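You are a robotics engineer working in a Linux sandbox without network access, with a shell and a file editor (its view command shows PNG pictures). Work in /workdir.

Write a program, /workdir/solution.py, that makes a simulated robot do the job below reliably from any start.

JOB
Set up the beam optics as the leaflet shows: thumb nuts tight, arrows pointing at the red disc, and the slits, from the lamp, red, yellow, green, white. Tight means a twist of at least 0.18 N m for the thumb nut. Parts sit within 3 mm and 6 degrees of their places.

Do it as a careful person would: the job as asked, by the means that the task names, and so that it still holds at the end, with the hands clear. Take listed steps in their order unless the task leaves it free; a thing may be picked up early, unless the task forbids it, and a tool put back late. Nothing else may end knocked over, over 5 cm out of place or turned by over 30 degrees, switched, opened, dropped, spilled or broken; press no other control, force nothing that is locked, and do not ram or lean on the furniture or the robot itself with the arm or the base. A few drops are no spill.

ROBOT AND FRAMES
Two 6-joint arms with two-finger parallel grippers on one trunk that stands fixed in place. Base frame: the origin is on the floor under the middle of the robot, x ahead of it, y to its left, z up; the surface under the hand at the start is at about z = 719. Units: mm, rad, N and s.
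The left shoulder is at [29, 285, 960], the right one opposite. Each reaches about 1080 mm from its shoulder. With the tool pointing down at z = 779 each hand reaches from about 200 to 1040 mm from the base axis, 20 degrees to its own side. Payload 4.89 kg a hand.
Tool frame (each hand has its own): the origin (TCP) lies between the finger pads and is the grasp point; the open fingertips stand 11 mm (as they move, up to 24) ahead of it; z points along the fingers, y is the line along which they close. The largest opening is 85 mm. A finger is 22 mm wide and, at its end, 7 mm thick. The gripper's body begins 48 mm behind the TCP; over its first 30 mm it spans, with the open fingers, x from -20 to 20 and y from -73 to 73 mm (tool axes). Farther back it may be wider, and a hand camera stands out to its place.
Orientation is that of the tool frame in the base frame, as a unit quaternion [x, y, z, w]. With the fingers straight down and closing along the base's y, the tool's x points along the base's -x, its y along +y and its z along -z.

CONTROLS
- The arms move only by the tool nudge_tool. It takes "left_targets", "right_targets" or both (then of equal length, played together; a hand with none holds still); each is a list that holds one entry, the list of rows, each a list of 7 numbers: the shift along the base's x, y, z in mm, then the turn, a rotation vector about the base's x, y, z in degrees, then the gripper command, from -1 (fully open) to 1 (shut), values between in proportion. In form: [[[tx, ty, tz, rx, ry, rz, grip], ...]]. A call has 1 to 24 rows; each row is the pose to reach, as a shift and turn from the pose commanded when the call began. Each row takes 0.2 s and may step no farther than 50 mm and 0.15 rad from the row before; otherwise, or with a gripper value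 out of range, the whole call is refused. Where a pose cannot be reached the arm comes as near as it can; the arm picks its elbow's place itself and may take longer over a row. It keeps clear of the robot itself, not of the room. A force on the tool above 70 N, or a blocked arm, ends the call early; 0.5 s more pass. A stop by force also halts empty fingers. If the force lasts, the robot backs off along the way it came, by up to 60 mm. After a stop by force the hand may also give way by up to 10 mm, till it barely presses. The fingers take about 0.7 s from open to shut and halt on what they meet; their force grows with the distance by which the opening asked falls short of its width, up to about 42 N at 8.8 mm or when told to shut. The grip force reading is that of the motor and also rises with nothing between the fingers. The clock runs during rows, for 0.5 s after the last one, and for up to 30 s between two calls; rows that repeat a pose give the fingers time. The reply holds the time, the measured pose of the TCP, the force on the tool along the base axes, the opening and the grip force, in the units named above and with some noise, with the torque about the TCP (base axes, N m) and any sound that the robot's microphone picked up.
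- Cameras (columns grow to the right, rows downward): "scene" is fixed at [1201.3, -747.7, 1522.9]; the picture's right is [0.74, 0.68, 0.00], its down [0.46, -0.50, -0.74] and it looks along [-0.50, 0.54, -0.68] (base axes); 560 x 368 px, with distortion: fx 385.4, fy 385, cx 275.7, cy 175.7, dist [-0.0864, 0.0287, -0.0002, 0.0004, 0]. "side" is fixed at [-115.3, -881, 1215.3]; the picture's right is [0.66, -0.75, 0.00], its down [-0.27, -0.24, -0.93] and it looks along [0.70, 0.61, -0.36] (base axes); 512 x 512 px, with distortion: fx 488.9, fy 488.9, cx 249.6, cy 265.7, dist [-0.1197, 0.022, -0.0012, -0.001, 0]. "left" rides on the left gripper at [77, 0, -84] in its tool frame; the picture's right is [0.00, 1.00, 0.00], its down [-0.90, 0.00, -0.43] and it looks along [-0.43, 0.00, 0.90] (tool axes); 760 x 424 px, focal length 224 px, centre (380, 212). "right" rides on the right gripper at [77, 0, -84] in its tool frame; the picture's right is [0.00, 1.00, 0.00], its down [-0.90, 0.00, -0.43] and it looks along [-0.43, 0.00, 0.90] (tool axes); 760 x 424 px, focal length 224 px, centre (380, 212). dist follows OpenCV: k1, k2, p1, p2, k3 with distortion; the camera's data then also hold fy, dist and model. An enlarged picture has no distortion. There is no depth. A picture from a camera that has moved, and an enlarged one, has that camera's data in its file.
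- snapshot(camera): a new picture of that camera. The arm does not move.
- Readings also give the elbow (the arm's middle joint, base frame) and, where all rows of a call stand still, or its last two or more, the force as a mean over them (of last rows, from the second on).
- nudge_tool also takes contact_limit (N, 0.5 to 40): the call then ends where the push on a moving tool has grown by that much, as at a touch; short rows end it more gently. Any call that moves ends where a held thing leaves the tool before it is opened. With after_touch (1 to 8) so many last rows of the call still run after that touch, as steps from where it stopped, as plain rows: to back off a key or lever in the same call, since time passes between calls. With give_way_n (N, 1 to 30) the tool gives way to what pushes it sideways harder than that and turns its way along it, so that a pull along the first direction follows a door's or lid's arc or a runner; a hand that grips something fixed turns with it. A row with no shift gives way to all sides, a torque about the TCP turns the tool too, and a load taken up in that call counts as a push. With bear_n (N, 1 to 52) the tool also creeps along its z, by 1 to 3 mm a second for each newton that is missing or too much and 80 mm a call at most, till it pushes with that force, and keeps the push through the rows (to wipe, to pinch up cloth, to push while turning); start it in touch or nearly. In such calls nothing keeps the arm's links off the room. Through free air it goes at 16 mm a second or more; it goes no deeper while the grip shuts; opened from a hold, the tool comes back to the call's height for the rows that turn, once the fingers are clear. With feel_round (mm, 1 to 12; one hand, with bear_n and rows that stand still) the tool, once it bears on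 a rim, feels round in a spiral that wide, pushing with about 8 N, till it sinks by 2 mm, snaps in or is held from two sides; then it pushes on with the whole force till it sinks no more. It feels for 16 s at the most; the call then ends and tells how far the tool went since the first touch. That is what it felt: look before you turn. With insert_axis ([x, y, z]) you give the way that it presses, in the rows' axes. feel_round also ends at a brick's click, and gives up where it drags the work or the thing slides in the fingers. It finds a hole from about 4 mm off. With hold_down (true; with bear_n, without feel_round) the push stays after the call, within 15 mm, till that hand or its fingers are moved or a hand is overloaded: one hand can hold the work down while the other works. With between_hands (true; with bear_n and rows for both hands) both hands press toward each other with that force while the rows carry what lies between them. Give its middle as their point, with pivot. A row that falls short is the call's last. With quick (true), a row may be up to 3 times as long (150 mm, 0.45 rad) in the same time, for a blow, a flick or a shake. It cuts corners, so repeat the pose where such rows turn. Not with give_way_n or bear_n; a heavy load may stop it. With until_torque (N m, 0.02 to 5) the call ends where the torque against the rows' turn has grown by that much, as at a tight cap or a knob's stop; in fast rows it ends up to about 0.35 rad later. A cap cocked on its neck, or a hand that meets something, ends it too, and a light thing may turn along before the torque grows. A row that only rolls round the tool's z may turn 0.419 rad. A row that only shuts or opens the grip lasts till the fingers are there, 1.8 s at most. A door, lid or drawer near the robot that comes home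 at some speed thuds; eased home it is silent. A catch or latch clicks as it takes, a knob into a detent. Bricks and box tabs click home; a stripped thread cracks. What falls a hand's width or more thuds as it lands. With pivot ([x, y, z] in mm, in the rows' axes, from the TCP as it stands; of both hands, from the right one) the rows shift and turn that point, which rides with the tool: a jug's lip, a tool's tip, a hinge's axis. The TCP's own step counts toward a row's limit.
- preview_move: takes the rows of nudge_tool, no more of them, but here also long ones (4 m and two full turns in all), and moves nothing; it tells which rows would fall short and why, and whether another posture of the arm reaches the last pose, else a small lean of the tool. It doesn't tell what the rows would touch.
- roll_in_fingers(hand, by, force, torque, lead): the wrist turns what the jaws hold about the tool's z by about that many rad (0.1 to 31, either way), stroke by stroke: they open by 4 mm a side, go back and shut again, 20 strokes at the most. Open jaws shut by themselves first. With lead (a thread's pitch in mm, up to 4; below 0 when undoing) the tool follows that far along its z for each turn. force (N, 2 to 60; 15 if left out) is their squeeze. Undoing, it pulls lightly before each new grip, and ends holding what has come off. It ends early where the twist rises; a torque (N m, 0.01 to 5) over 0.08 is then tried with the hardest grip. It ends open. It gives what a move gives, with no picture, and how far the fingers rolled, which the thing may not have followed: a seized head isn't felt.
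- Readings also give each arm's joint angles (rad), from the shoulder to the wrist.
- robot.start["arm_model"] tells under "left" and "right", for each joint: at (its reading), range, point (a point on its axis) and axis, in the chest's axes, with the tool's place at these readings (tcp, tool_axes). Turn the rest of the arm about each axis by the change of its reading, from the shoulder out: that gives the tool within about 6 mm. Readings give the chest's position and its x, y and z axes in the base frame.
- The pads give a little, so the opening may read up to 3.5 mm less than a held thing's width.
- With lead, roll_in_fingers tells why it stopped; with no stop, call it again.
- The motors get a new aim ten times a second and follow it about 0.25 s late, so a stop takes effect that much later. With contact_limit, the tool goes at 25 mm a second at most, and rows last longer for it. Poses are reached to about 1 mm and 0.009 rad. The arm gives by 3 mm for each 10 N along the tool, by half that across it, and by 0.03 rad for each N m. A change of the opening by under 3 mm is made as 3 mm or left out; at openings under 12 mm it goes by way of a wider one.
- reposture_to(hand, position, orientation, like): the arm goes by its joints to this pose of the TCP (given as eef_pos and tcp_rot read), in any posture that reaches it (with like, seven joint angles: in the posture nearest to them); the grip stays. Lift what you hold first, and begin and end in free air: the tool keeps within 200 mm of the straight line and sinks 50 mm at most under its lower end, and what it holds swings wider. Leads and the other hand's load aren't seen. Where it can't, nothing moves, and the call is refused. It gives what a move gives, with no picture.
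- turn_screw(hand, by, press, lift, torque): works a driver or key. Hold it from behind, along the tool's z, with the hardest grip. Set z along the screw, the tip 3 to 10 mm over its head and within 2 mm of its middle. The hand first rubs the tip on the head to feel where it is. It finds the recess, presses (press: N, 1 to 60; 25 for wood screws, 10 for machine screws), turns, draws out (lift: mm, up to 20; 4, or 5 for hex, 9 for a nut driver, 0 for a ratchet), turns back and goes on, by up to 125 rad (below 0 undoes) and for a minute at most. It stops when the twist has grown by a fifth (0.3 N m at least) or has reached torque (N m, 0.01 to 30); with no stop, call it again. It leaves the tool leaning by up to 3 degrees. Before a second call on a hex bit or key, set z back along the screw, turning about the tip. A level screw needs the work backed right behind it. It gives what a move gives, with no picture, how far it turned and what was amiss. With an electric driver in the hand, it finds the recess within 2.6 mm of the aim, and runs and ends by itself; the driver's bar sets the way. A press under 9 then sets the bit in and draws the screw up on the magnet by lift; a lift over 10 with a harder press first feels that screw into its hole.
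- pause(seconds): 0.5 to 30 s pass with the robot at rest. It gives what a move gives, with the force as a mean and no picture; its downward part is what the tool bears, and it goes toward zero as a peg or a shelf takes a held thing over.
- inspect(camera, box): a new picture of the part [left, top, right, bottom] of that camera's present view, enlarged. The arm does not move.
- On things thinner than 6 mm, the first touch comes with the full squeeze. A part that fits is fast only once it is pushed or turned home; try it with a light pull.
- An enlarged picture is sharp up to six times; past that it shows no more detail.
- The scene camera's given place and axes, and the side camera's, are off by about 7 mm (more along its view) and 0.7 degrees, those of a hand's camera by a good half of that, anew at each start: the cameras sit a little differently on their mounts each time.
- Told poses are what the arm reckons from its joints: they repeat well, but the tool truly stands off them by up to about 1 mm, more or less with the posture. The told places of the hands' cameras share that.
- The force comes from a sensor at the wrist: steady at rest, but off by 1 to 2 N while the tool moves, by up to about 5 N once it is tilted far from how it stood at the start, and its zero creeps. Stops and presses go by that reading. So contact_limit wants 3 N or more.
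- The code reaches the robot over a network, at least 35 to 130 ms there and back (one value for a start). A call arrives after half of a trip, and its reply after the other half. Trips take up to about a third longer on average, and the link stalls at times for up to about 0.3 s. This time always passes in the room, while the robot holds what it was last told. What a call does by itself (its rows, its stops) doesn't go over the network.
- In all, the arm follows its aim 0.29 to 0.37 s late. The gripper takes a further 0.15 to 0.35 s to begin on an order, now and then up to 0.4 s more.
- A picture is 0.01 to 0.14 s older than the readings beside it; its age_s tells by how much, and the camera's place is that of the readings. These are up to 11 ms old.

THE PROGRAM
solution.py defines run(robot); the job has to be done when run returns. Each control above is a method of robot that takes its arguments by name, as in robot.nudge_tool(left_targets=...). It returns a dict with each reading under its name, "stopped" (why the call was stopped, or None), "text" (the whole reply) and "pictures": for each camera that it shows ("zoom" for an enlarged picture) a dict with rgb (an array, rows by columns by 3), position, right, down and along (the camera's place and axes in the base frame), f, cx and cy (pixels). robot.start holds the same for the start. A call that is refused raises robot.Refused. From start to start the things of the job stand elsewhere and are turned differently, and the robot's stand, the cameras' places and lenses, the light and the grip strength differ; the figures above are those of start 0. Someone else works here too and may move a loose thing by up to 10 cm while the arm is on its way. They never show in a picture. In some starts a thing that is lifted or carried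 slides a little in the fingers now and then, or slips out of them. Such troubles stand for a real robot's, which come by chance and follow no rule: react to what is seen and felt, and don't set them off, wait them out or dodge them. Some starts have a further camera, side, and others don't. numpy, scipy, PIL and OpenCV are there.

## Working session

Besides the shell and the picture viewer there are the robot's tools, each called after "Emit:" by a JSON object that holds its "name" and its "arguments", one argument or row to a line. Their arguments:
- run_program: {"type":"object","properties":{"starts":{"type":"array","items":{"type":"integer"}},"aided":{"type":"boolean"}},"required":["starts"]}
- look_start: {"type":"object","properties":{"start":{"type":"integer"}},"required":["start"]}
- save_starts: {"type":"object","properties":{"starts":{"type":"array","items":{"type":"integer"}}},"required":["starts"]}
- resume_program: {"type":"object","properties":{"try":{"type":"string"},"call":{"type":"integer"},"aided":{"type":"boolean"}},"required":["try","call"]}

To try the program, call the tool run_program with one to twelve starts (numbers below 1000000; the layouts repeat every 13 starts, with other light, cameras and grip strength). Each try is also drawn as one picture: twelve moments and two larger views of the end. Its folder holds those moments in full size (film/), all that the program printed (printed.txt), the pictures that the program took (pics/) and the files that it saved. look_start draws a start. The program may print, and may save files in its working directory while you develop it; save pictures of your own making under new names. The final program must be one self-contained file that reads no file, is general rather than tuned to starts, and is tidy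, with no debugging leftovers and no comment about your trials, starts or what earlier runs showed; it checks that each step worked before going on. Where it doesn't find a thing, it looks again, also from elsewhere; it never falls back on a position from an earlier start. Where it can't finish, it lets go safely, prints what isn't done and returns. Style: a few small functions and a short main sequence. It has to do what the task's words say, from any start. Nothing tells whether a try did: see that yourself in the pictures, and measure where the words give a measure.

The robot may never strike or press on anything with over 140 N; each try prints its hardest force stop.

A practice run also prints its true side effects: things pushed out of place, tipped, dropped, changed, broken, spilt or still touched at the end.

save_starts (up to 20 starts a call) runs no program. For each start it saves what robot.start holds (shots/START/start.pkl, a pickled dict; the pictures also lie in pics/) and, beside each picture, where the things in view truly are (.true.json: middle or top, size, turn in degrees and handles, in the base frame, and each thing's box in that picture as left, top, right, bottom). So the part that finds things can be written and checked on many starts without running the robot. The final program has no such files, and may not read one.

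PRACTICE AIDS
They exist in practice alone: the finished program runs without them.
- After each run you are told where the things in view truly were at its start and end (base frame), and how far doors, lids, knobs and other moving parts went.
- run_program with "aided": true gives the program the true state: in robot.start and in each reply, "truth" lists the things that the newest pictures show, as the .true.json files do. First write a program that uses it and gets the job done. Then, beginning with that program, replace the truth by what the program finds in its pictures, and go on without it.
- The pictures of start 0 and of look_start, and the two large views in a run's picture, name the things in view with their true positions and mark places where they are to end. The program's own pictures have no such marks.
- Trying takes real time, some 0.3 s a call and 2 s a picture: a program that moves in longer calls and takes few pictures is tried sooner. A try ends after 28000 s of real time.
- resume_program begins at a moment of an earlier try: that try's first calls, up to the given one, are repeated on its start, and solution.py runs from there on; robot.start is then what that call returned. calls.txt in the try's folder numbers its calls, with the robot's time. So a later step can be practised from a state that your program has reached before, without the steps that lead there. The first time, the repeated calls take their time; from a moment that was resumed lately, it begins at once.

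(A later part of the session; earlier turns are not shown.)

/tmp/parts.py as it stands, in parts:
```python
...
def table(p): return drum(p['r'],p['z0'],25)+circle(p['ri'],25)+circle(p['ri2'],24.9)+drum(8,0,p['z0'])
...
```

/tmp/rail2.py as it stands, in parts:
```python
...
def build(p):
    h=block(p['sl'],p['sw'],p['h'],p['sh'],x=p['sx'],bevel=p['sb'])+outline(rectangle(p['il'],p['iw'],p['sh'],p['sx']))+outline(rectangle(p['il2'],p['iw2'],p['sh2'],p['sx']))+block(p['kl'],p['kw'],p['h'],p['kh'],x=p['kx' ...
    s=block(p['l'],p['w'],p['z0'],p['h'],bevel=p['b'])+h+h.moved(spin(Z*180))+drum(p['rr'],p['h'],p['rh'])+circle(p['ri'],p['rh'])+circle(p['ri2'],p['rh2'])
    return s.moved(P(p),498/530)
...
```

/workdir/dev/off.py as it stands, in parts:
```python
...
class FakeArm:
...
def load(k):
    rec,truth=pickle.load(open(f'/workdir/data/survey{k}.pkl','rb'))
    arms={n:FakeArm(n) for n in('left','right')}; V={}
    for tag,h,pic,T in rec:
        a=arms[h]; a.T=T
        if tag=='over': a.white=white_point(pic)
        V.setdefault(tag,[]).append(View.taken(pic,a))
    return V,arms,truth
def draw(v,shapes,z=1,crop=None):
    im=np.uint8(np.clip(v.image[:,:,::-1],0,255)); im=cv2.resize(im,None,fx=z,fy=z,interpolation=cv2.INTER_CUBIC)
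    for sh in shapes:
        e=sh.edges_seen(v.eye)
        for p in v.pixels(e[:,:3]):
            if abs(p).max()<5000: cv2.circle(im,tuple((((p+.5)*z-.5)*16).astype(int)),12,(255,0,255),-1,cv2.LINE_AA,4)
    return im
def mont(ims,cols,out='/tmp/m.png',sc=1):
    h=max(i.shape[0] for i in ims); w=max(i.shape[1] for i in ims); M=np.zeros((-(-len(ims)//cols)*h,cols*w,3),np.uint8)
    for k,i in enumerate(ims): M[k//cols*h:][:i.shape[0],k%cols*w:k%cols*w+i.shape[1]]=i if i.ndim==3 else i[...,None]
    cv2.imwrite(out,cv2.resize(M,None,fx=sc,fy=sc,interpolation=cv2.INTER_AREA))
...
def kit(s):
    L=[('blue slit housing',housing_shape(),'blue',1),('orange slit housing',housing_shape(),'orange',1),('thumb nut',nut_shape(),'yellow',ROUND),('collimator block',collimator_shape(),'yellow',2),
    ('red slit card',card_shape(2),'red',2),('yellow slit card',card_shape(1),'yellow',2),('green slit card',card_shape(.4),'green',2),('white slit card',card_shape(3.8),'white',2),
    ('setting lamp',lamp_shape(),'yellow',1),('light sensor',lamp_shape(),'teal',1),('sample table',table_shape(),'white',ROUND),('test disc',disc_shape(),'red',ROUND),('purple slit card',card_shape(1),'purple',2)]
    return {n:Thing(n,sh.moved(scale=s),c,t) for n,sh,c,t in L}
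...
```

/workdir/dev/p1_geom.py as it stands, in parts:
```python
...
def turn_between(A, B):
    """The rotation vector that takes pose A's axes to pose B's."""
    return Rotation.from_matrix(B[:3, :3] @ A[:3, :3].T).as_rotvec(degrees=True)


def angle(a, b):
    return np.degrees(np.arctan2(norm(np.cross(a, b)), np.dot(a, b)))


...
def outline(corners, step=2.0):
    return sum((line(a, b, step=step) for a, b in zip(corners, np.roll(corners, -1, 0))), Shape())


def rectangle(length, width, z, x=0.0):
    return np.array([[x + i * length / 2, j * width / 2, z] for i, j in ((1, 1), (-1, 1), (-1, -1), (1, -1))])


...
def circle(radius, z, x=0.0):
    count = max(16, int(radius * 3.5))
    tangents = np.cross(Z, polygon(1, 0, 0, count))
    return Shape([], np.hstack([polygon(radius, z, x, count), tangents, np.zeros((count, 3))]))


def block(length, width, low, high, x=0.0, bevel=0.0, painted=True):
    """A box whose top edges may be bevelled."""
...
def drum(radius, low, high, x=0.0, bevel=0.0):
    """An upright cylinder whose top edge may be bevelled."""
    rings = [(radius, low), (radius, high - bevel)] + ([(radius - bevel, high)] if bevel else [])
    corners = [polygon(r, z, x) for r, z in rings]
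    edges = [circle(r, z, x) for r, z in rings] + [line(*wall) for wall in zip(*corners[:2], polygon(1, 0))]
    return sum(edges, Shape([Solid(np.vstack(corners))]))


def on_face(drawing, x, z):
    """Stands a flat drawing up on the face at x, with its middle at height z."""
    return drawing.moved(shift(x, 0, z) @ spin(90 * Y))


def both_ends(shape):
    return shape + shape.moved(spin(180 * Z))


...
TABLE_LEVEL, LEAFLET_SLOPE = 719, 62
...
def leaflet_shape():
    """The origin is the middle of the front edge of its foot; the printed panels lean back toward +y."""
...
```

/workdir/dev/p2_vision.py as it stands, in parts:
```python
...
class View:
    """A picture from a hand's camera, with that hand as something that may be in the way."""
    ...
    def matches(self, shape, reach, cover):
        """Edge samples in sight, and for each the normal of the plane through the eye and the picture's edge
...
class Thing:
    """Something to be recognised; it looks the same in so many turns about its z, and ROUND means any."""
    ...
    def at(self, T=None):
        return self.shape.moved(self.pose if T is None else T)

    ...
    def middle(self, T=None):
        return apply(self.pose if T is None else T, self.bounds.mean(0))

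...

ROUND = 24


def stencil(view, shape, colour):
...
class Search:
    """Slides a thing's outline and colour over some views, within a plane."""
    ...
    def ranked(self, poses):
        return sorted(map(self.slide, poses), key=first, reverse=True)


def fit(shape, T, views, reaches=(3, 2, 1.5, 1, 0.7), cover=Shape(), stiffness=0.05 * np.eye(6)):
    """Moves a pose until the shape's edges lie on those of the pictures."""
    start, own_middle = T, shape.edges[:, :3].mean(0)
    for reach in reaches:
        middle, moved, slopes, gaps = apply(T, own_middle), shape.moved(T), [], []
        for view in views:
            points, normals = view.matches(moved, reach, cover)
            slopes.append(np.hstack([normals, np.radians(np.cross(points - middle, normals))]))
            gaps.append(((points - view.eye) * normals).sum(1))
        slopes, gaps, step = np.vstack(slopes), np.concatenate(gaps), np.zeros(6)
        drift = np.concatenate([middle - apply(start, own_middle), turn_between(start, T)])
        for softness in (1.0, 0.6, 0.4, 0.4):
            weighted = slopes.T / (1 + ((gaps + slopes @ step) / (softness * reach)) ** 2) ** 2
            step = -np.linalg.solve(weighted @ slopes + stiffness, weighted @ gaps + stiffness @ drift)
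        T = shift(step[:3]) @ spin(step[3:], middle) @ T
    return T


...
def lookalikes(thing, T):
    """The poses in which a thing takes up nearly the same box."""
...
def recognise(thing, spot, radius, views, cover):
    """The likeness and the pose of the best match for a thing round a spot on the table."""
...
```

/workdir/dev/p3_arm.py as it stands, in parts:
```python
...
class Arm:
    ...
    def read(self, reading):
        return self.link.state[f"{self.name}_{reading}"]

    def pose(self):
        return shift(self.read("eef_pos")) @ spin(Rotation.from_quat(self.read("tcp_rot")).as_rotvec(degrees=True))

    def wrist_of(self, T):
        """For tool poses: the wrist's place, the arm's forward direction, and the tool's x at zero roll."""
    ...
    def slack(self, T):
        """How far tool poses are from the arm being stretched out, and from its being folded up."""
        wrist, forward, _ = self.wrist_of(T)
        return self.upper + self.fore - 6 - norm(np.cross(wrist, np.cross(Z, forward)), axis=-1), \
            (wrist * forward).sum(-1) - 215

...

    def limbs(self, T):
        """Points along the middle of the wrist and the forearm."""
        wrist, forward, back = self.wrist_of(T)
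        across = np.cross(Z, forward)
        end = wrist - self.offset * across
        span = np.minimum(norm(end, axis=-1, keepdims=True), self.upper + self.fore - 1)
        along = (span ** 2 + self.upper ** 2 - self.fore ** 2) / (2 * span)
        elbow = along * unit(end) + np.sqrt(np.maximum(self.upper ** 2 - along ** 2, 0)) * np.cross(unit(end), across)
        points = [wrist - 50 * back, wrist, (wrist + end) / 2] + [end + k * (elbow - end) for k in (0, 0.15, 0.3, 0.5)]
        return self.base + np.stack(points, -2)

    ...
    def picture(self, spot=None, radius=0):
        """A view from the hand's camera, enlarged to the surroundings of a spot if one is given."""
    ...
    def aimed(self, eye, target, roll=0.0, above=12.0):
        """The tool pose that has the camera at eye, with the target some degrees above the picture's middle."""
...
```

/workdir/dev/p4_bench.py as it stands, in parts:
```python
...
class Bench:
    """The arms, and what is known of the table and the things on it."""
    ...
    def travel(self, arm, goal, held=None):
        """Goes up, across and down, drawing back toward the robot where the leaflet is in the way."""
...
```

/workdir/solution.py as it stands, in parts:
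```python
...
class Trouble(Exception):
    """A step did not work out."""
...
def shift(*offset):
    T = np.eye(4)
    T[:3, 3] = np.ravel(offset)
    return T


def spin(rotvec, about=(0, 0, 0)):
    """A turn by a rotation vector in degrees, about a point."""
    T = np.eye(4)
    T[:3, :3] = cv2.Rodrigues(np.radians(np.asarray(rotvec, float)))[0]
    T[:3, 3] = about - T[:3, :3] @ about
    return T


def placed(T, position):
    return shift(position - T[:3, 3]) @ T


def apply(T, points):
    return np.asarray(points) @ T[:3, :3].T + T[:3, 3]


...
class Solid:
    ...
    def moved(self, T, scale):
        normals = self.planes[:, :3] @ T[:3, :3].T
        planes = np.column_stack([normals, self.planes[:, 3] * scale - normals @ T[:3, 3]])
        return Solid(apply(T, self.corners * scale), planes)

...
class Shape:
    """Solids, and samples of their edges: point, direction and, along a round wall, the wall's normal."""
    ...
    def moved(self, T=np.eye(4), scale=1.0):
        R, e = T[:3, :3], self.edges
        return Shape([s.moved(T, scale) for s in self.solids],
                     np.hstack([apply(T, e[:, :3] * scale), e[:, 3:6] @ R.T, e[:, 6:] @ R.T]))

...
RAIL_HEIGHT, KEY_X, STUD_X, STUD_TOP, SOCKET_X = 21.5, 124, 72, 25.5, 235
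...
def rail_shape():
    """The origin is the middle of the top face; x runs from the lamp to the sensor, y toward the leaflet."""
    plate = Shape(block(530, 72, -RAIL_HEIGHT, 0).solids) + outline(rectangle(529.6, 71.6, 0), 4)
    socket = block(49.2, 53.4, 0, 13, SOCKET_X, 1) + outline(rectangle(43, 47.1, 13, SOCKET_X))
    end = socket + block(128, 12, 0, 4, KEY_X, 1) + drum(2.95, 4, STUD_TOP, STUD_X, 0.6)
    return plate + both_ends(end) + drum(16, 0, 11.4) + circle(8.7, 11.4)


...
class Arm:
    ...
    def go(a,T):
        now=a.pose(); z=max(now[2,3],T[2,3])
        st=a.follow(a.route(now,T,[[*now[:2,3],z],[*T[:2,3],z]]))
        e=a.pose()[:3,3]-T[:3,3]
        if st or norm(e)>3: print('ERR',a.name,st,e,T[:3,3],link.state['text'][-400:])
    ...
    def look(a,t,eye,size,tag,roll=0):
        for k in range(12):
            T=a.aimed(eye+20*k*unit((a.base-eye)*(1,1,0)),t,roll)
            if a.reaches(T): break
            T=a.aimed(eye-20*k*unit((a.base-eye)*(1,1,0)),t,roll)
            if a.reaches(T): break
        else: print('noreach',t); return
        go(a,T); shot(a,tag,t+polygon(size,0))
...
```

```bash
cd /workdir && python - <<'E'
s=open('/workdir/dev/p3_arm.py').read()
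s=s.replace('''    def limbs(self, T):''','''    def drawn_in(self, T):
        """A pose, shifted as far as it takes to be well within reach."""
        for _ in range(4):
            stretched, folded = np.minimum(np.subtract(self.slack(T), 15), 0)
            T = shift((stretched - folded) * self.wrist_of(T)[1]) @ T
        return T

    def limbs(self, T):''')
open('/workdir/dev/p3_arm.py','w').write(s)
E
cat > dev/p5_find.py <<'E'


# ---------------------------------------------------------------- finding the rail and the leaflet

def twist(x):
    return shift(x[:3]) @ spin(x[3:])


def find_rail(bench):
    """Places the rail roughly, from a wide picture by each hand."""
    for lean, sideways in ((15, 0.55), (25, 0.8), (5, 0.4)):
        views, found, plane = [], [], shift(800, 0, bench.level + RAIL_HEIGHT)
        for arm in bench.arms:
            bench.travel(arm, shift(600, sideways * arm.base[1], bench.level + 360) @ spin((180 - lean) * Y))
            views.append(arm.picture())
        for scale in (0.9, 0.95, 1.0, 1.05, 1.1):
            rail = Thing("rail", rail_shape().moved(scale=scale), "dark", 2)
            score, rail.pose = Search(rail, views, plane, 330, 5).ranked(
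                plane @ spin(yaw * Z) for yaw in range(-130, -49, 2))[0]
            found.append((score, scale, rail))
        score, bench.scale, rail = max(found, key=first)
        if score > 0.7:
            return rail
    raise Trouble("the rail was not found")


def sight_rail(bench, rail, arm):
    """From several sides: the camera's told pose, points on the rail, and the planes they were seen in."""
    side = -np.sign(arm.base[1])
    for x, eye, roll in ((150, (0, -200, 230), 0), (150, (140, -110, 260), 70), (150, (0, -60, 300), 0),
                         (150, (-140, -110, 260), -70), (60, (0, -150, 330), 0)):
        spot = apply(rail.pose, side * x * X)
        bench.go(arm, arm.drawn_in(arm.aimed(apply(rail.pose, side * x * X + eye), spot, roll)))
        view = arm.picture(spot, 130)
        guesses = (rail.pose @ shift(0, 0, z) @ spin(yaw * Z) for z in range(-24, 25, 12) for yaw in (-1.5, 0, 1.5))
        T = Search(rail, [view], rail.pose, 25, 2).ranked(guesses)[0][1]
        T = fit(rail.shape, T, [view], (4, 3, 2, 1.5, 1, 0.7))
        points, normals = view.matches(rail.at(T), 0.7, Shape())
        normals *= abs(((points - view.eye) * normals).sum(1, keepdims=True)) < 0.5
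        yield view.pose, apply(inv(T), points) / bench.scale, normals @ view.pose[:3, :3]


def calibrate(bench, rail):
    """Solves for both cameras' mounts, the rail's pose and the size of the kit."""
    sights = [list(sight_rail(bench, rail, arm)) for arm in bench.arms]

    def unpack(x):
        return (twist(x[:6]), twist(x[6:12])), rail.pose @ shift(x[12:15]) @ spin(x[15] * Z), x[16]

    def misfit(x):
        mounts, T, scale = unpack(x)
        gaps = [(apply(inv(told @ mount) @ T, scale * points) * normals).sum(1)
                for mount, seen in zip(mounts, sights) for told, points, normals in seen]
        return np.concatenate(gaps + [x[:12] * np.tile((0.3, 0.3, 0.15, 3, 3, 3), 2)])
    solved = least_squares(misfit, [0] * 16 + [bench.scale], loss="soft_l1", f_scale=0.5).x
    (bench.arms[0].mount, bench.arms[1].mount), rail.pose, bench.scale = unpack(solved)
    bench.level = rail.pose[2, 3] - RAIL_HEIGHT * bench.scale
    return Thing("rail", rail_shape().moved(scale=bench.scale), "dark", 2, rail.pose)


def find_leaflet(bench):
    """One view shows where the leaflet is but for its size; that follows from its standing on the table."""
    leaflet, found = Thing("leaflet", leaflet_shape(), "white"), []
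    guess = bench.rail.pose @ shift(0, 70, -RAIL_HEIGHT)
    face = guess @ spin(LEAFLET_SLOPE * X) @ shift(0, 150, 0)
    arm = min(bench.arms, key=lambda a: norm(a.base - face[:3, 3]))
    for x in (0, -90, 90):
        bench.go(arm, arm.drawn_in(arm.aimed(apply(guess, (x, -260, 380)), face[:3, 3], above=24)))
        view = arm.picture()
        guesses = (guess @ shift(0, y, 0) @ spin(yaw * Z) for y in range(-80, 101, 10) for yaw in range(-12, 13, 3))
        found.append((*Search(leaflet, [view], face, 180, 3).ranked(guesses)[0], view))
        if found[-1][0] > 0.9:
            break
    _, T, view = max(found, key=first)
    T = fit(leaflet.shape, T, [view], (5, 3, 3, 2), stiffness=LEVEL)
    size = (view.eye[2] - bench.level - 4) / (view.eye[2] - T[2, 3])
    return Thing("leaflet", leaflet.shape.moved(scale=size), "white", 1, placed(T, view.eye + size * (T[:3, 3] - view.eye)))
E
python - <<'E'
s=open('/workdir/dev/p2_vision.py').read()
s=s.replace('''ROUND = 24
''','''ROUND = 24
FREE, LEVEL = 0.05 * np.eye(6), np.diag([0.05, 0.05, 0.05, 1e5, 1e5, 0.05])
''').replace("stiffness=0.05 * np.eye(6)","stiffness=FREE")
open('/workdir/dev/p2_vision.py','w').write(s)
E
cat > dev/main_close.py <<'E'

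import pickle,time
cv2.setNumThreads(1)
def run(robot):
    bench=Bench(robot); truth={}; raw=[]
    taken=View.taken
    def tk(pic,arm):
        for t in bench.link.state.get('truth',[]): truth[(t['name'],tuple(t['centre']))]=t
        v=taken(pic,arm); v.raw=(dict(pic,rgb=cv2.imencode('.png',pic['rgb'])[1]),arm.pose(),arm.mount,arm.white,arm.read('opening')); return v
    View.taken=staticmethod(tk)
    for t in robot.start['truth']: truth[(t['name'],tuple(t['centre']))]=t
    bench.rail=calibrate(bench,find_rail(bench)); L=find_leaflet(bench); bench.things=[bench.rail,L]
    t=[t for t in truth.values() if t['name']=='leaflet']
    if t: print('leaflet',(L.middle()-t[0]['centre']).round(),(np.ptp(L.bounds,axis=0)-t[0]['size']).round())
    out=[]; many=bench.scale>1.068 or abs(bench.rail.pose[0,3]-799)<5
    for t in sorted(list(truth.values()),key=lambda t:t['centre'][1]):
        if max(t['size'])>150 or 'board' in t['name']: continue
        spot=np.array([*t['centre'][:2],bench.level+10]); r=norm(t['size'])/2
        try:
            vs=bench.look(spot,r+45,3)
            if many: vs+=bench.look(np.array(t['centre']),r+5,6,200)
        except Trouble as e: print(t['name'],e,bench.link.state['text'][:300]); continue
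        out.append((t,[v.raw for v in vs]))
    pickle.dump((out,list(truth.values()),bench.rail.pose,bench.scale),open('close.pkl','wb'))
E
cat > dev/build.sh <<'E'
#!/bin/bash
# build.sh [extra files]: concatenates the parts into solution.py
cd /workdir; cat dev/p[0-9]_*.py "$@" > solution.py; python -m py_compile solution.py && wc -l solution.py
E
chmod +x dev/build.sh; dev/build.sh dev/main_close.py
```

```text
908 solution.py
```

Emit:
{"name": "run_program", "arguments": {
  "starts": [12,13],
  "aided": true
}}

```text
start 12: the program ran to its end; ended at 553 s after 292 calls; force stops 0; side effects: none; picture: runs/008_start12/film.png
truly, at the start (base frame, mm): optics rail middle [875.0, 104.0, 738.0], turned -85.0 degrees; blue slit housing middle [594.0, 454.0, 749.0], turned -128.0 degrees; collimator block middle [621.0, 113.0, 740.0], turned -15.0 degrees; orange slit housing middle [698.0, -344.0, 749.0], turned 3.0 degrees; collimator block middle [803.0, -53.0, 740.0], turned -33.0 degrees; green slit card middle [879.0, -342.0, 719.0], turned 10.0 degrees; red slit card middle [975.0, -397.0, 719.0], turned 27.0 degrees; white slit card middle [624.0, -479.0, 719.0], turned -168.0 degrees; yellow slit card middle [573.0, -409.0, 719.0], turned 45.0 degrees; setting lamp middle [853.0, 457.0, 757.0], turned 72.0 degrees; light sensor middle [695.0, -207.0, 757.0], turned 166.0 degrees; sample table middle [1083.0, -304.0, 726.0], turned -64.0 degrees; test disc middle [811.0, 564.0, 719.0], turned -80.0 degrees; thumb nut middle [781.0, 170.0, 725.0], turned 103.0 degrees; thumb nut middle [632.0, -5.0, 725.0], turned -45.0 degrees; parts board middle [651.0, 391.0, 718.0], turned -76.0 degrees
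truly, at the end (base frame, mm): optics rail middle [875.0, 104.0, 738.0], turned -85.0 degrees; blue slit housing middle [594.0, 454.0, 749.0], turned -128.0 degrees; collimator block middle [621.0, 113.0, 740.0], turned -15.0 degrees; orange slit housing middle [698.0, -344.0, 749.0], turned 3.0 degrees; collimator block middle [803.0, -53.0, 740.0], turned -33.0 degrees; green slit card middle [879.0, -342.0, 719.0], turned 10.0 degrees; red slit card middle [975.0, -397.0, 719.0], turned 27.0 degrees; white slit card middle [624.0, -479.0, 719.0], turned -168.0 degrees; yellow slit card middle [573.0, -409.0, 719.0], turned 45.0 degrees; setting lamp middle [853.0, 457.0, 757.0], turned 72.0 degrees; light sensor middle [695.0, -207.0, 757.0], turned 166.0 degrees; sample table middle [1083.0, -304.0, 726.0], turned -64.0 degrees; test disc middle [811.0, 564.0, 719.0], turned -80.0 degrees; thumb nut middle [781.0, 170.0, 725.0], turned 103.0 degrees; thumb nut middle [632.0, -5.0, 725.0], turned -45.0 degrees; parts board middle [864.0, 476.0, 718.0], turned -83.0 degrees
leaflet [1. 1. 2.] [-4. -1. -3.]

start 13: the program ran to its end; ended at 509 s after 288 calls; force stops 0; side effects: none; picture: runs/008_start13/film.png
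truly, at the start (base frame, mm): optics rail middle [799.0, -132.0, 741.0], turned -96.0 degrees; blue slit housing middle [623.0, -19.0, 742.0], turned 90.0 degrees; collimator block middle [750.0, 350.0, 729.0], turned 22.0 degrees; orange slit housing middle [427.0, -337.0, 742.0], turned -68.0 degrees; collimator block middle [703.0, 3.0, 743.0], turned 162.0 degrees; green slit card middle [614.0, -651.0, 725.0], turned -33.0 degrees; red slit card middle [917.0, -415.0, 725.0], turned -61.0 degrees; white slit card middle [699.0, -335.0, 725.0], turned -106.0 degrees; yellow slit card middle [766.0, -581.0, 725.0], turned 135.0 degrees; setting lamp middle [819.0, 387.0, 748.0], turned -131.0 degrees; light sensor middle [581.0, -162.0, 748.0], turned -63.0 degrees; sample table middle [702.0, -262.0, 731.0], turned -91.0 degrees; test disc middle [918.0, 342.0, 725.0], turned -37.0 degrees; thumb nut middle [781.0, 227.0, 730.0], turned -17.0 degrees; thumb nut middle [548.0, -380.0, 730.0], turned 21.0 degrees; parts board middle [602.0, -376.0, 725.0], turned -95.0 degrees
truly, at the end (base frame, mm): optics rail middle [799.0, -132.0, 741.0], turned -96.0 degrees; blue slit housing middle [623.0, -19.0, 742.0], turned 90.0 degrees; collimator block middle [750.0, 350.0, 729.0], turned 22.0 degrees; orange slit housing middle [427.0, -337.0, 742.0], turned -68.0 degrees; collimator block middle [703.0, 3.0, 743.0], turned 162.0 degrees; green slit card middle [614.0, -651.0, 725.0], turned -33.0 degrees; red slit card middle [917.0, -415.0, 725.0], turned -61.0 degrees; white slit card middle [699.0, -335.0, 725.0], turned -106.0 degrees; yellow slit card middle [766.0, -581.0, 725.0], turned 135.0 degrees; setting lamp middle [819.0, 387.0, 748.0],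 turned -131.0 degrees; light sensor middle [581.0, -162.0, 748.0], turned -63.0 degrees; sample table middle [702.0, -262.0, 731.0], turned -91.0 degrees; test disc middle [918.0, 342.0, 725.0], turned -37.0 degrees; thumb nut middle [781.0, 227.0, 730.0], turned -17.0 degrees; thumb nut middle [548.0, -380.0, 730.0], turned 21.0 degrees; parts board middle [932.0, 219.0, 724.0], turned -101.0 degrees
leaflet [-1. -2.  2.] [-5. -2. -3.]
```

```bash
cd /workdir && for k in 12 13; do mv runs/008_start$k/close.pkl data/close$k.pkl; done; cat >> dev/off.py <<'E'
def unraw(raw):
    pic,T,m,w,o=raw; a=FakeArm(''); a.T,a.mount,a.white,a.opening=T,m,w,o
    v=View.taken(dict(pic,rgb=cv2.imdecode(pic['rgb'],1)),a); v.tool=T; return v
def loadclose(k):
    out,truth,T,s=pickle.load(open(f'/workdir/data/close{k}.pkl','rb'))
    return ((t,[unraw(r) for r in raws]) for t,raws in out),T,s,truth
E
cat > /tmp/t.py <<'E'
exec(open('/workdir/dev/off.py').read())
D,T,s,truth=loadclose(12); K=kit(s); ims=[]; seen=set(); tz=T[2,3]-21.5*s
for t,vs in D:
    if t['name'] in seen or t['name'] not in('setting lamp','light sensor','sample table','red slit card','thumb nut','collimator block','orange slit housing','test disc'): continue
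    seen.add(t['name'])
    for v in (vs[3],vs[5],vs[7]): ims.append(draw(v,[])[:,168:592])
mont(ims,6,sc=.78)
E
python /tmp/t.py
```

```text
(no output)
```

View /tmp/m.png

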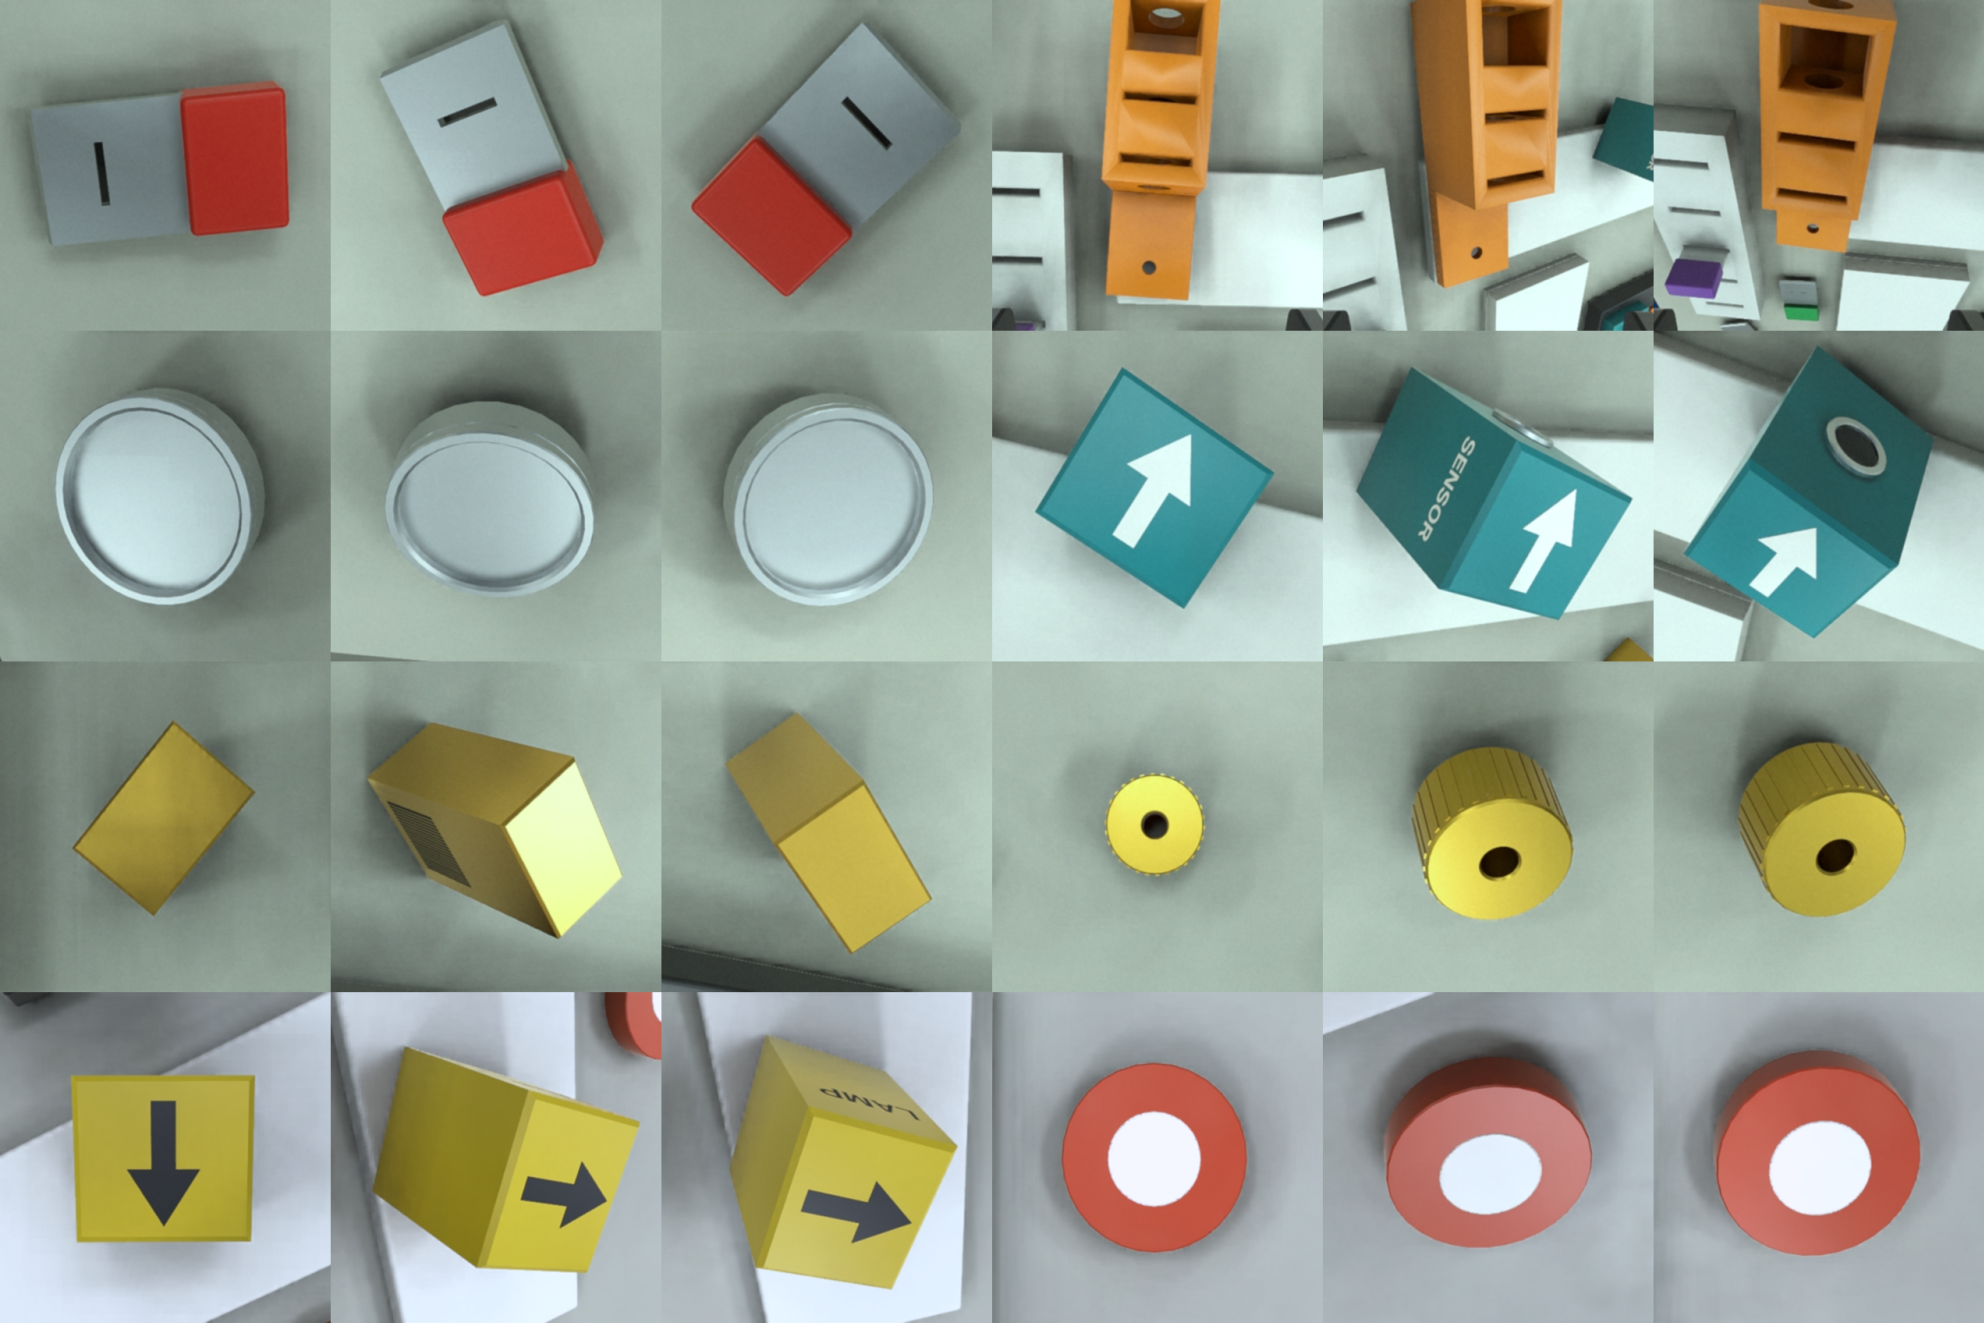

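```bash
cd /workdir && cat > dev/meas2.py <<'E'
exec(open('/workdir/dev/off.py').read())
from scipy.spatial import cKDTree
def solve(build,par,cases,reaches=(2,1.5,1,1,.7,.5,.4,.4)):
    """cases: list of [views,T,s]; per-view shift as nuisance"""
    names=list(par); offs={}
    for reach in reaches:
        sh=build(**par); var=[]
        for k in names:
            for d in (1e-3,-1e-3):
                s2=build(**{**par,k:par[k]+d})
                if len(s2.edges)==len(sh.edges): var.append((s2.edges[:,:3]-sh.edges[:,:3])/d); break
            else: var.append(sh.edges[:,:3]*0)
        nv=sum(len(c[0]) for c in cases); n=len(names)+6*len(cases)+3*nv; Js=[];rs=[]; vi=0
        for ci,(vs,T,s) in enumerate(cases):
            m=sh.moved(T,s); tree=cKDTree(m.edges[:,:3])
            for v in vs:
                p,N=v.matches(m,reach,Shape()); idx=tree.query(p)[1]; J=np.zeros((len(p),n))
                for i,d in enumerate(var): J[:,i]=(N*(s*d[idx]@T[:3,:3].T)).sum(1)
                o=len(names)+6*ci; J[:,o:o+6]=np.c_[N,np.radians(np.cross(p-T[:3,3],N))]
                o=len(names)+6*len(cases)+3*vi; J[:,o:o+3]=-N; vi+=1
                Js.append(J); rs.append(((p-v.eye)*N).sum(1))
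        J=np.vstack(Js); r=np.concatenate(rs); x=np.zeros(n); P=np.r_[[.3]*len(names),[.01,.01,.01,30,30,.01]*len(cases),[8]*(3*nv)]
        cur=np.r_[np.zeros(n-3*nv),np.concatenate([offs.get(id(v),np.zeros(3)) for c in cases for v in c[0]])]
        for _ in range(6):
            w=1/(1+((r+J@x)/(reach*.4))**2)**2; x=-np.linalg.solve(J.T@(J*w[:,None])+np.diag(P),J.T@(w*r)+P*cur)
        for k,d in zip(names,x): par[k]+=d
        vi=0
        for ci,c in enumerate(cases):
            d=x[len(names)+6*ci:][:6]; c[1]=shift(d[:3])@spin(d[3:],c[1][:3,3])@c[1]
            for v in c[0]:
                d=x[len(names)+6*len(cases)+3*vi:][:3]; vi+=1; v.pose=shift(d)@v.pose; offs[id(v)]=offs.get(id(v),0)+d
    print({k:round(float(x),2) for k,x in par.items()},'med',np.median(abs(r[r!=0])).round(3),'viewshift',np.std(list(offs.values())).round(2))
    return build(**par)
def cases_for(word,ks=(12,13)):
    cs=[]
    for k in ks:
        D,T,s,truth=loadclose(k); K=kit(s); tz=T[2,3]-21.5*s
        for t,vs in D:
            if word in t['name'] and 'purple' not in t['name']:
                th=K[t['name']]; G=recognise(th,np.array([*t['centre'][:2],tz]),15,vs[:3],Shape())[1]
                if t['tilt']<45: G=min(lookalikes(th,G),key=lambda H:norm(turn_between(H,spin(t['yaw']*Z)))+5*angle(H[:3,2],Z))
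                cs.append([vs[3:],fit(th.shape,G,vs),s])
    return cs
def show(sh,cs,idx=(0,2,4),ci=0):
    vs,T,s=cs[ci]; return [draw(vs[i],[sh.moved(T,s)])[:,168:592] for i in idx]
E
cat > /tmp/t.py <<'E'
exec(open('/workdir/dev/meas2.py').read())
ims=[]
def lamp(l,w,h,b,tip,bx,by,sy,tail,lz,lr,lr2,lx):
    half=[(bx,by),(bx,sy),(tail,sy)]
    arrow=[(x,y,h) for x,y in [(tip,0)]+half+[(x,-y) for x,y in half[::-1]]]
    return block(l,w,0,h,bevel=b)+outline(arrow)+on_face(drum(lr,-2,0)+circle(lr2,0),lx,lz)
cs=cases_for('light sensor')+cases_for('lamp')
sh=solve(lamp,dict(l=40,w=44,h=61,b=1.5,tip=16,bx=1.6,by=9.2,sy=3.1,tail=-14.5,lz=34,lr=9,lr2=6.5,lx=21.5),cs,(4,4,3,2,1.5,1,1,.7,.5,.4)); ims+=show(sh,cs)
def table(r,lo,ri,b,fl,rf): return drum(r,lo,25)+circle(ri,25)
cs=cases_for('table'); sh=solve(table,dict(r=29,lo=11,ri=26.4,b=.5,fl=21,rf=25.5),cs); ims+=show(sh,cs)
def disc(r,h,b,ri): return drum(r,0,h,bevel=b)+circle(ri,h)
cs=cases_for('disc'); sh=solve(disc,dict(r=25,h=12,b=.5,ri=12.5),cs); ims+=show(sh,cs)
def nut(r,lo,b,ri): return drum(r,lo,22,bevel=b)+circle(ri,22)
cs=cases_for('nut'); sh=solve(nut,dict(r=13,lo=6,b=.5,ri=3.5),cs); ims+=show(sh,cs)
def col(l,w,h,b,gh,gw,gz): return block(l,w,0,h,bevel=b)+both_ends(on_face(outline(rectangle(gh,gw,0)),l/2,gz))
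cs=cases_for('collim'); sh=solve(col,dict(l=20,w=30,h=50,b=.6,gh=18,gw=20,gz=13),cs); ims+=show(sh,cs)
def card(t,w,lo,bt,bw,z0,slit,sw,sz): return block(t,w,lo,54)+block(bt,bw,z0,lo)+both_ends(on_face(outline(rectangle(slit,sw,0)),bt/2,sz))
for c,sl in (('red',2),('yellow',1),('green',.6),('white',3.8)):
    cs=cases_for(c+' slit'); sh=solve(card,dict(t=12,w=30,lo=32,bt=3,bw=30,z0=0,slit=sl,sw=14,sz=14),cs)
ims+=show(sh,cs)
mont(ims,6,sc=.78)
E
python /tmp/t.py
```

```text
{'l': 40.01, 'w': 43.98, 'h': 61.16, 'b': 1.5, 'tip': 16.09, 'bx': 1.98, 'by': 9.07, 'sy': 3.01, 'tail': -14.04, 'lz': 31.1, 'lr': 9.56, 'lr2': 6.82, 'lx': 21.66} med 0.04 viewshift 0.19
{'r': 28.57, 'lo': 11.14, 'ri': 26.27, 'b': 0.5, 'fl': 21.0, 'rf': 25.5} med 0.094 viewshift 0.14
{'r': 24.79, 'h': 11.31, 'b': 0.02, 'ri': 12.47} med 0.066 viewshift 0.12
{'r': 12.63, 'lo': 5.71, 'b': 0.01, 'ri': 3.71} med 0.074 viewshift 0.1
{'l': 20.01, 'w': 30.01, 'h': 49.07, 'b': 0.58, 'gh': 17.99, 'gw': 19.88, 'gz': 12.44} med 0.036 viewshift 0.13
{'t': 12.86, 'w': 28.93, 'lo': 32.62, 'bt': 3.2, 'bw': 30.02, 'z0': 1.18, 'slit': 1.84, 'sw': 13.87, 'sz': 14.4} med 0.096 viewshift 0.08
{'t': 10.07, 'w': 29.64, 'lo': 32.21, 'bt': 3.06, 'bw': 30.05, 'z0': 1.04, 'slit': 0.79, 'sw': 14.0, 'sz': 14.15} med 0.058 viewshift 0.1
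{'t': 12.81, 'w': 29.19, 'lo': 32.38, 'bt': 3.21, 'bw': 30.12, 'z0': 1.11, 'slit': 0.0, 'sw': 14.0, 'sz': 14.5} med 0.105 viewshift 0.08
{'t': 10.28, 'w': 29.76, 'lo': 32.48, 'bt': 2.98, 'bw': 30.13, 'z0': 1.04, 'slit': 3.78, 'sw': 13.79, 'sz': 14.17} med 0.072 viewshift 0.08
```

View /tmp/m.png

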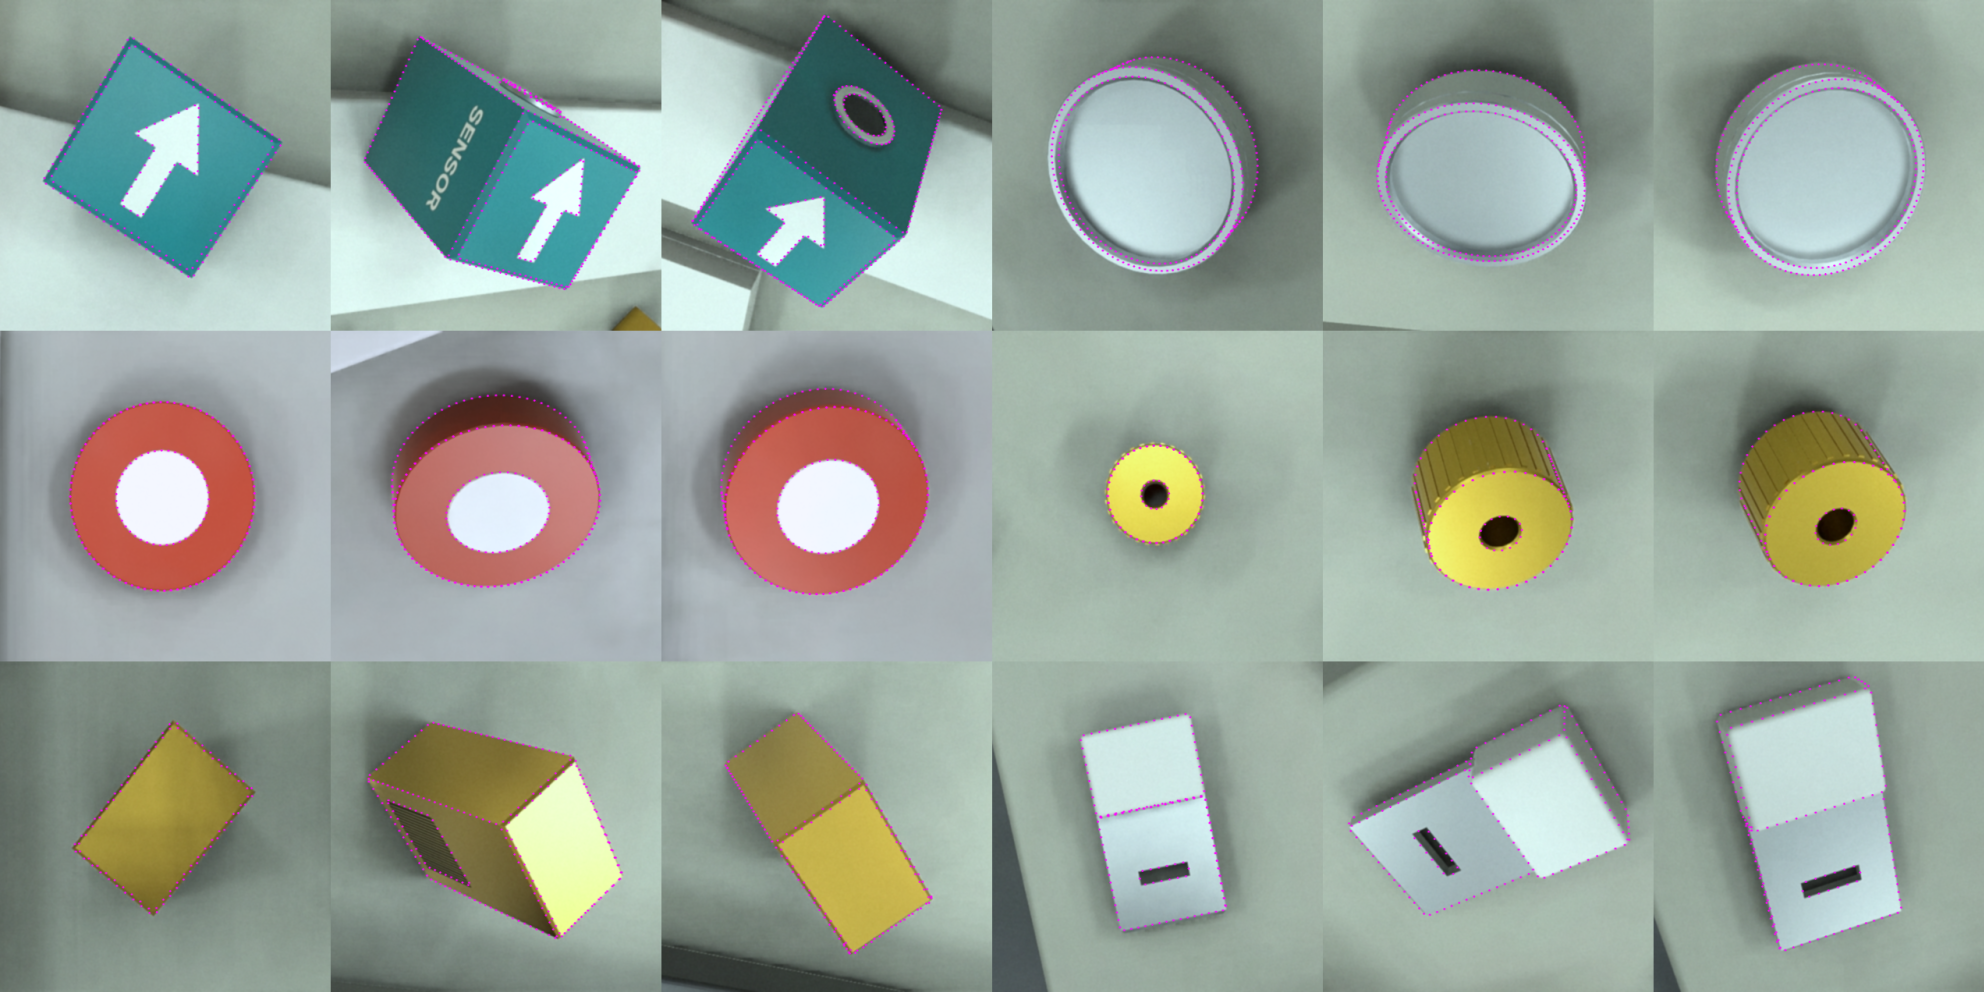

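```bash
cd /workdir && cat > /tmp/t.py <<'E'
exec(open('/workdir/dev/meas2.py').read())
ims=[]
def hous(x0,x1,x2,w,tw,tab,h,b,hx,hr,px,pl,pw,pz,s0,s1,sl,sw,sz,bz,br):
    body=block(x1-x0,w,0,h,(x0+x1)/2,b); t=block(x2-x1,tw,0,tab,(x1+x2)/2)
    sol=block(x1-x0,w,0,46,(x0+x1)/2).solids+t.solids
    e=body+t+circle(hr,tab,hx)+outline(rectangle(pl,pw,pz,px))+outline(rectangle(sl,sw,sz,s0))+outline(rectangle(sl,sw,sz,s1))+on_face(circle(br,0),x0,bz)+on_face(circle(br,0),x1,bz)
    return Shape(sol,e.edges)
cs=cases_for('housing')
sh=solve(hous,dict(x0=-67.5,x1=12.5,x2=67.5,w=44,tw=44,tab=9,h=48,b=1.5,hx=51.5,hr=3.4,px=-51.5,pl=21,pw=31,pz=47,s0=-23.5,s1=2.5,sl=3.8,sw=31,sz=47,bz=34,br=8),cs,(3,3,2,1.5,1,1,.7,.5,.4))
for ci,i in ((1,0),(1,2),(1,4),(2,1)):
    vs,T,s=cs[ci]; ims.append(draw(vs[i],[sh.moved(T,s)],1.6)[:,200:1000])
def table(r,lo,ri,b,r2,z2): return Shape(drum(r,lo,23).solids,(drum(r,lo,25,bevel=b)+circle(ri,25)+circle(r2,z2)).edges)
cs=cases_for('table'); sh=solve(table,dict(r=29,lo=11,ri=26.4,b=.5,r2=25.5,z2=24),cs)
mont(ims,2)
E
python /tmp/t.py
```

```text
{'x0': -67.37, 'x1': 12.61, 'x2': 67.44, 'w': 43.96, 'tw': 43.79, 'tab': 8.86, 'h': 47.1, 'b': 0.0, 'hx': 51.61, 'hr': 3.55, 'px': -52.09, 'pl': 20.79, 'pw': 30.75, 'pz': 46.54, 's0': -23.33, 's1': 2.6, 'sl': 3.77, 'sw': 30.8, 'sz': 46.53, 'bz': 33.16, 'br': 7.77} med 0.052 viewshift 0.22
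{'r': 28.51, 'lo': 10.98, 'ri': 26.23, 'b': 0.01, 'r2': 25.19, 'z2': 24.07} med 0.056 viewshift 0.18
```

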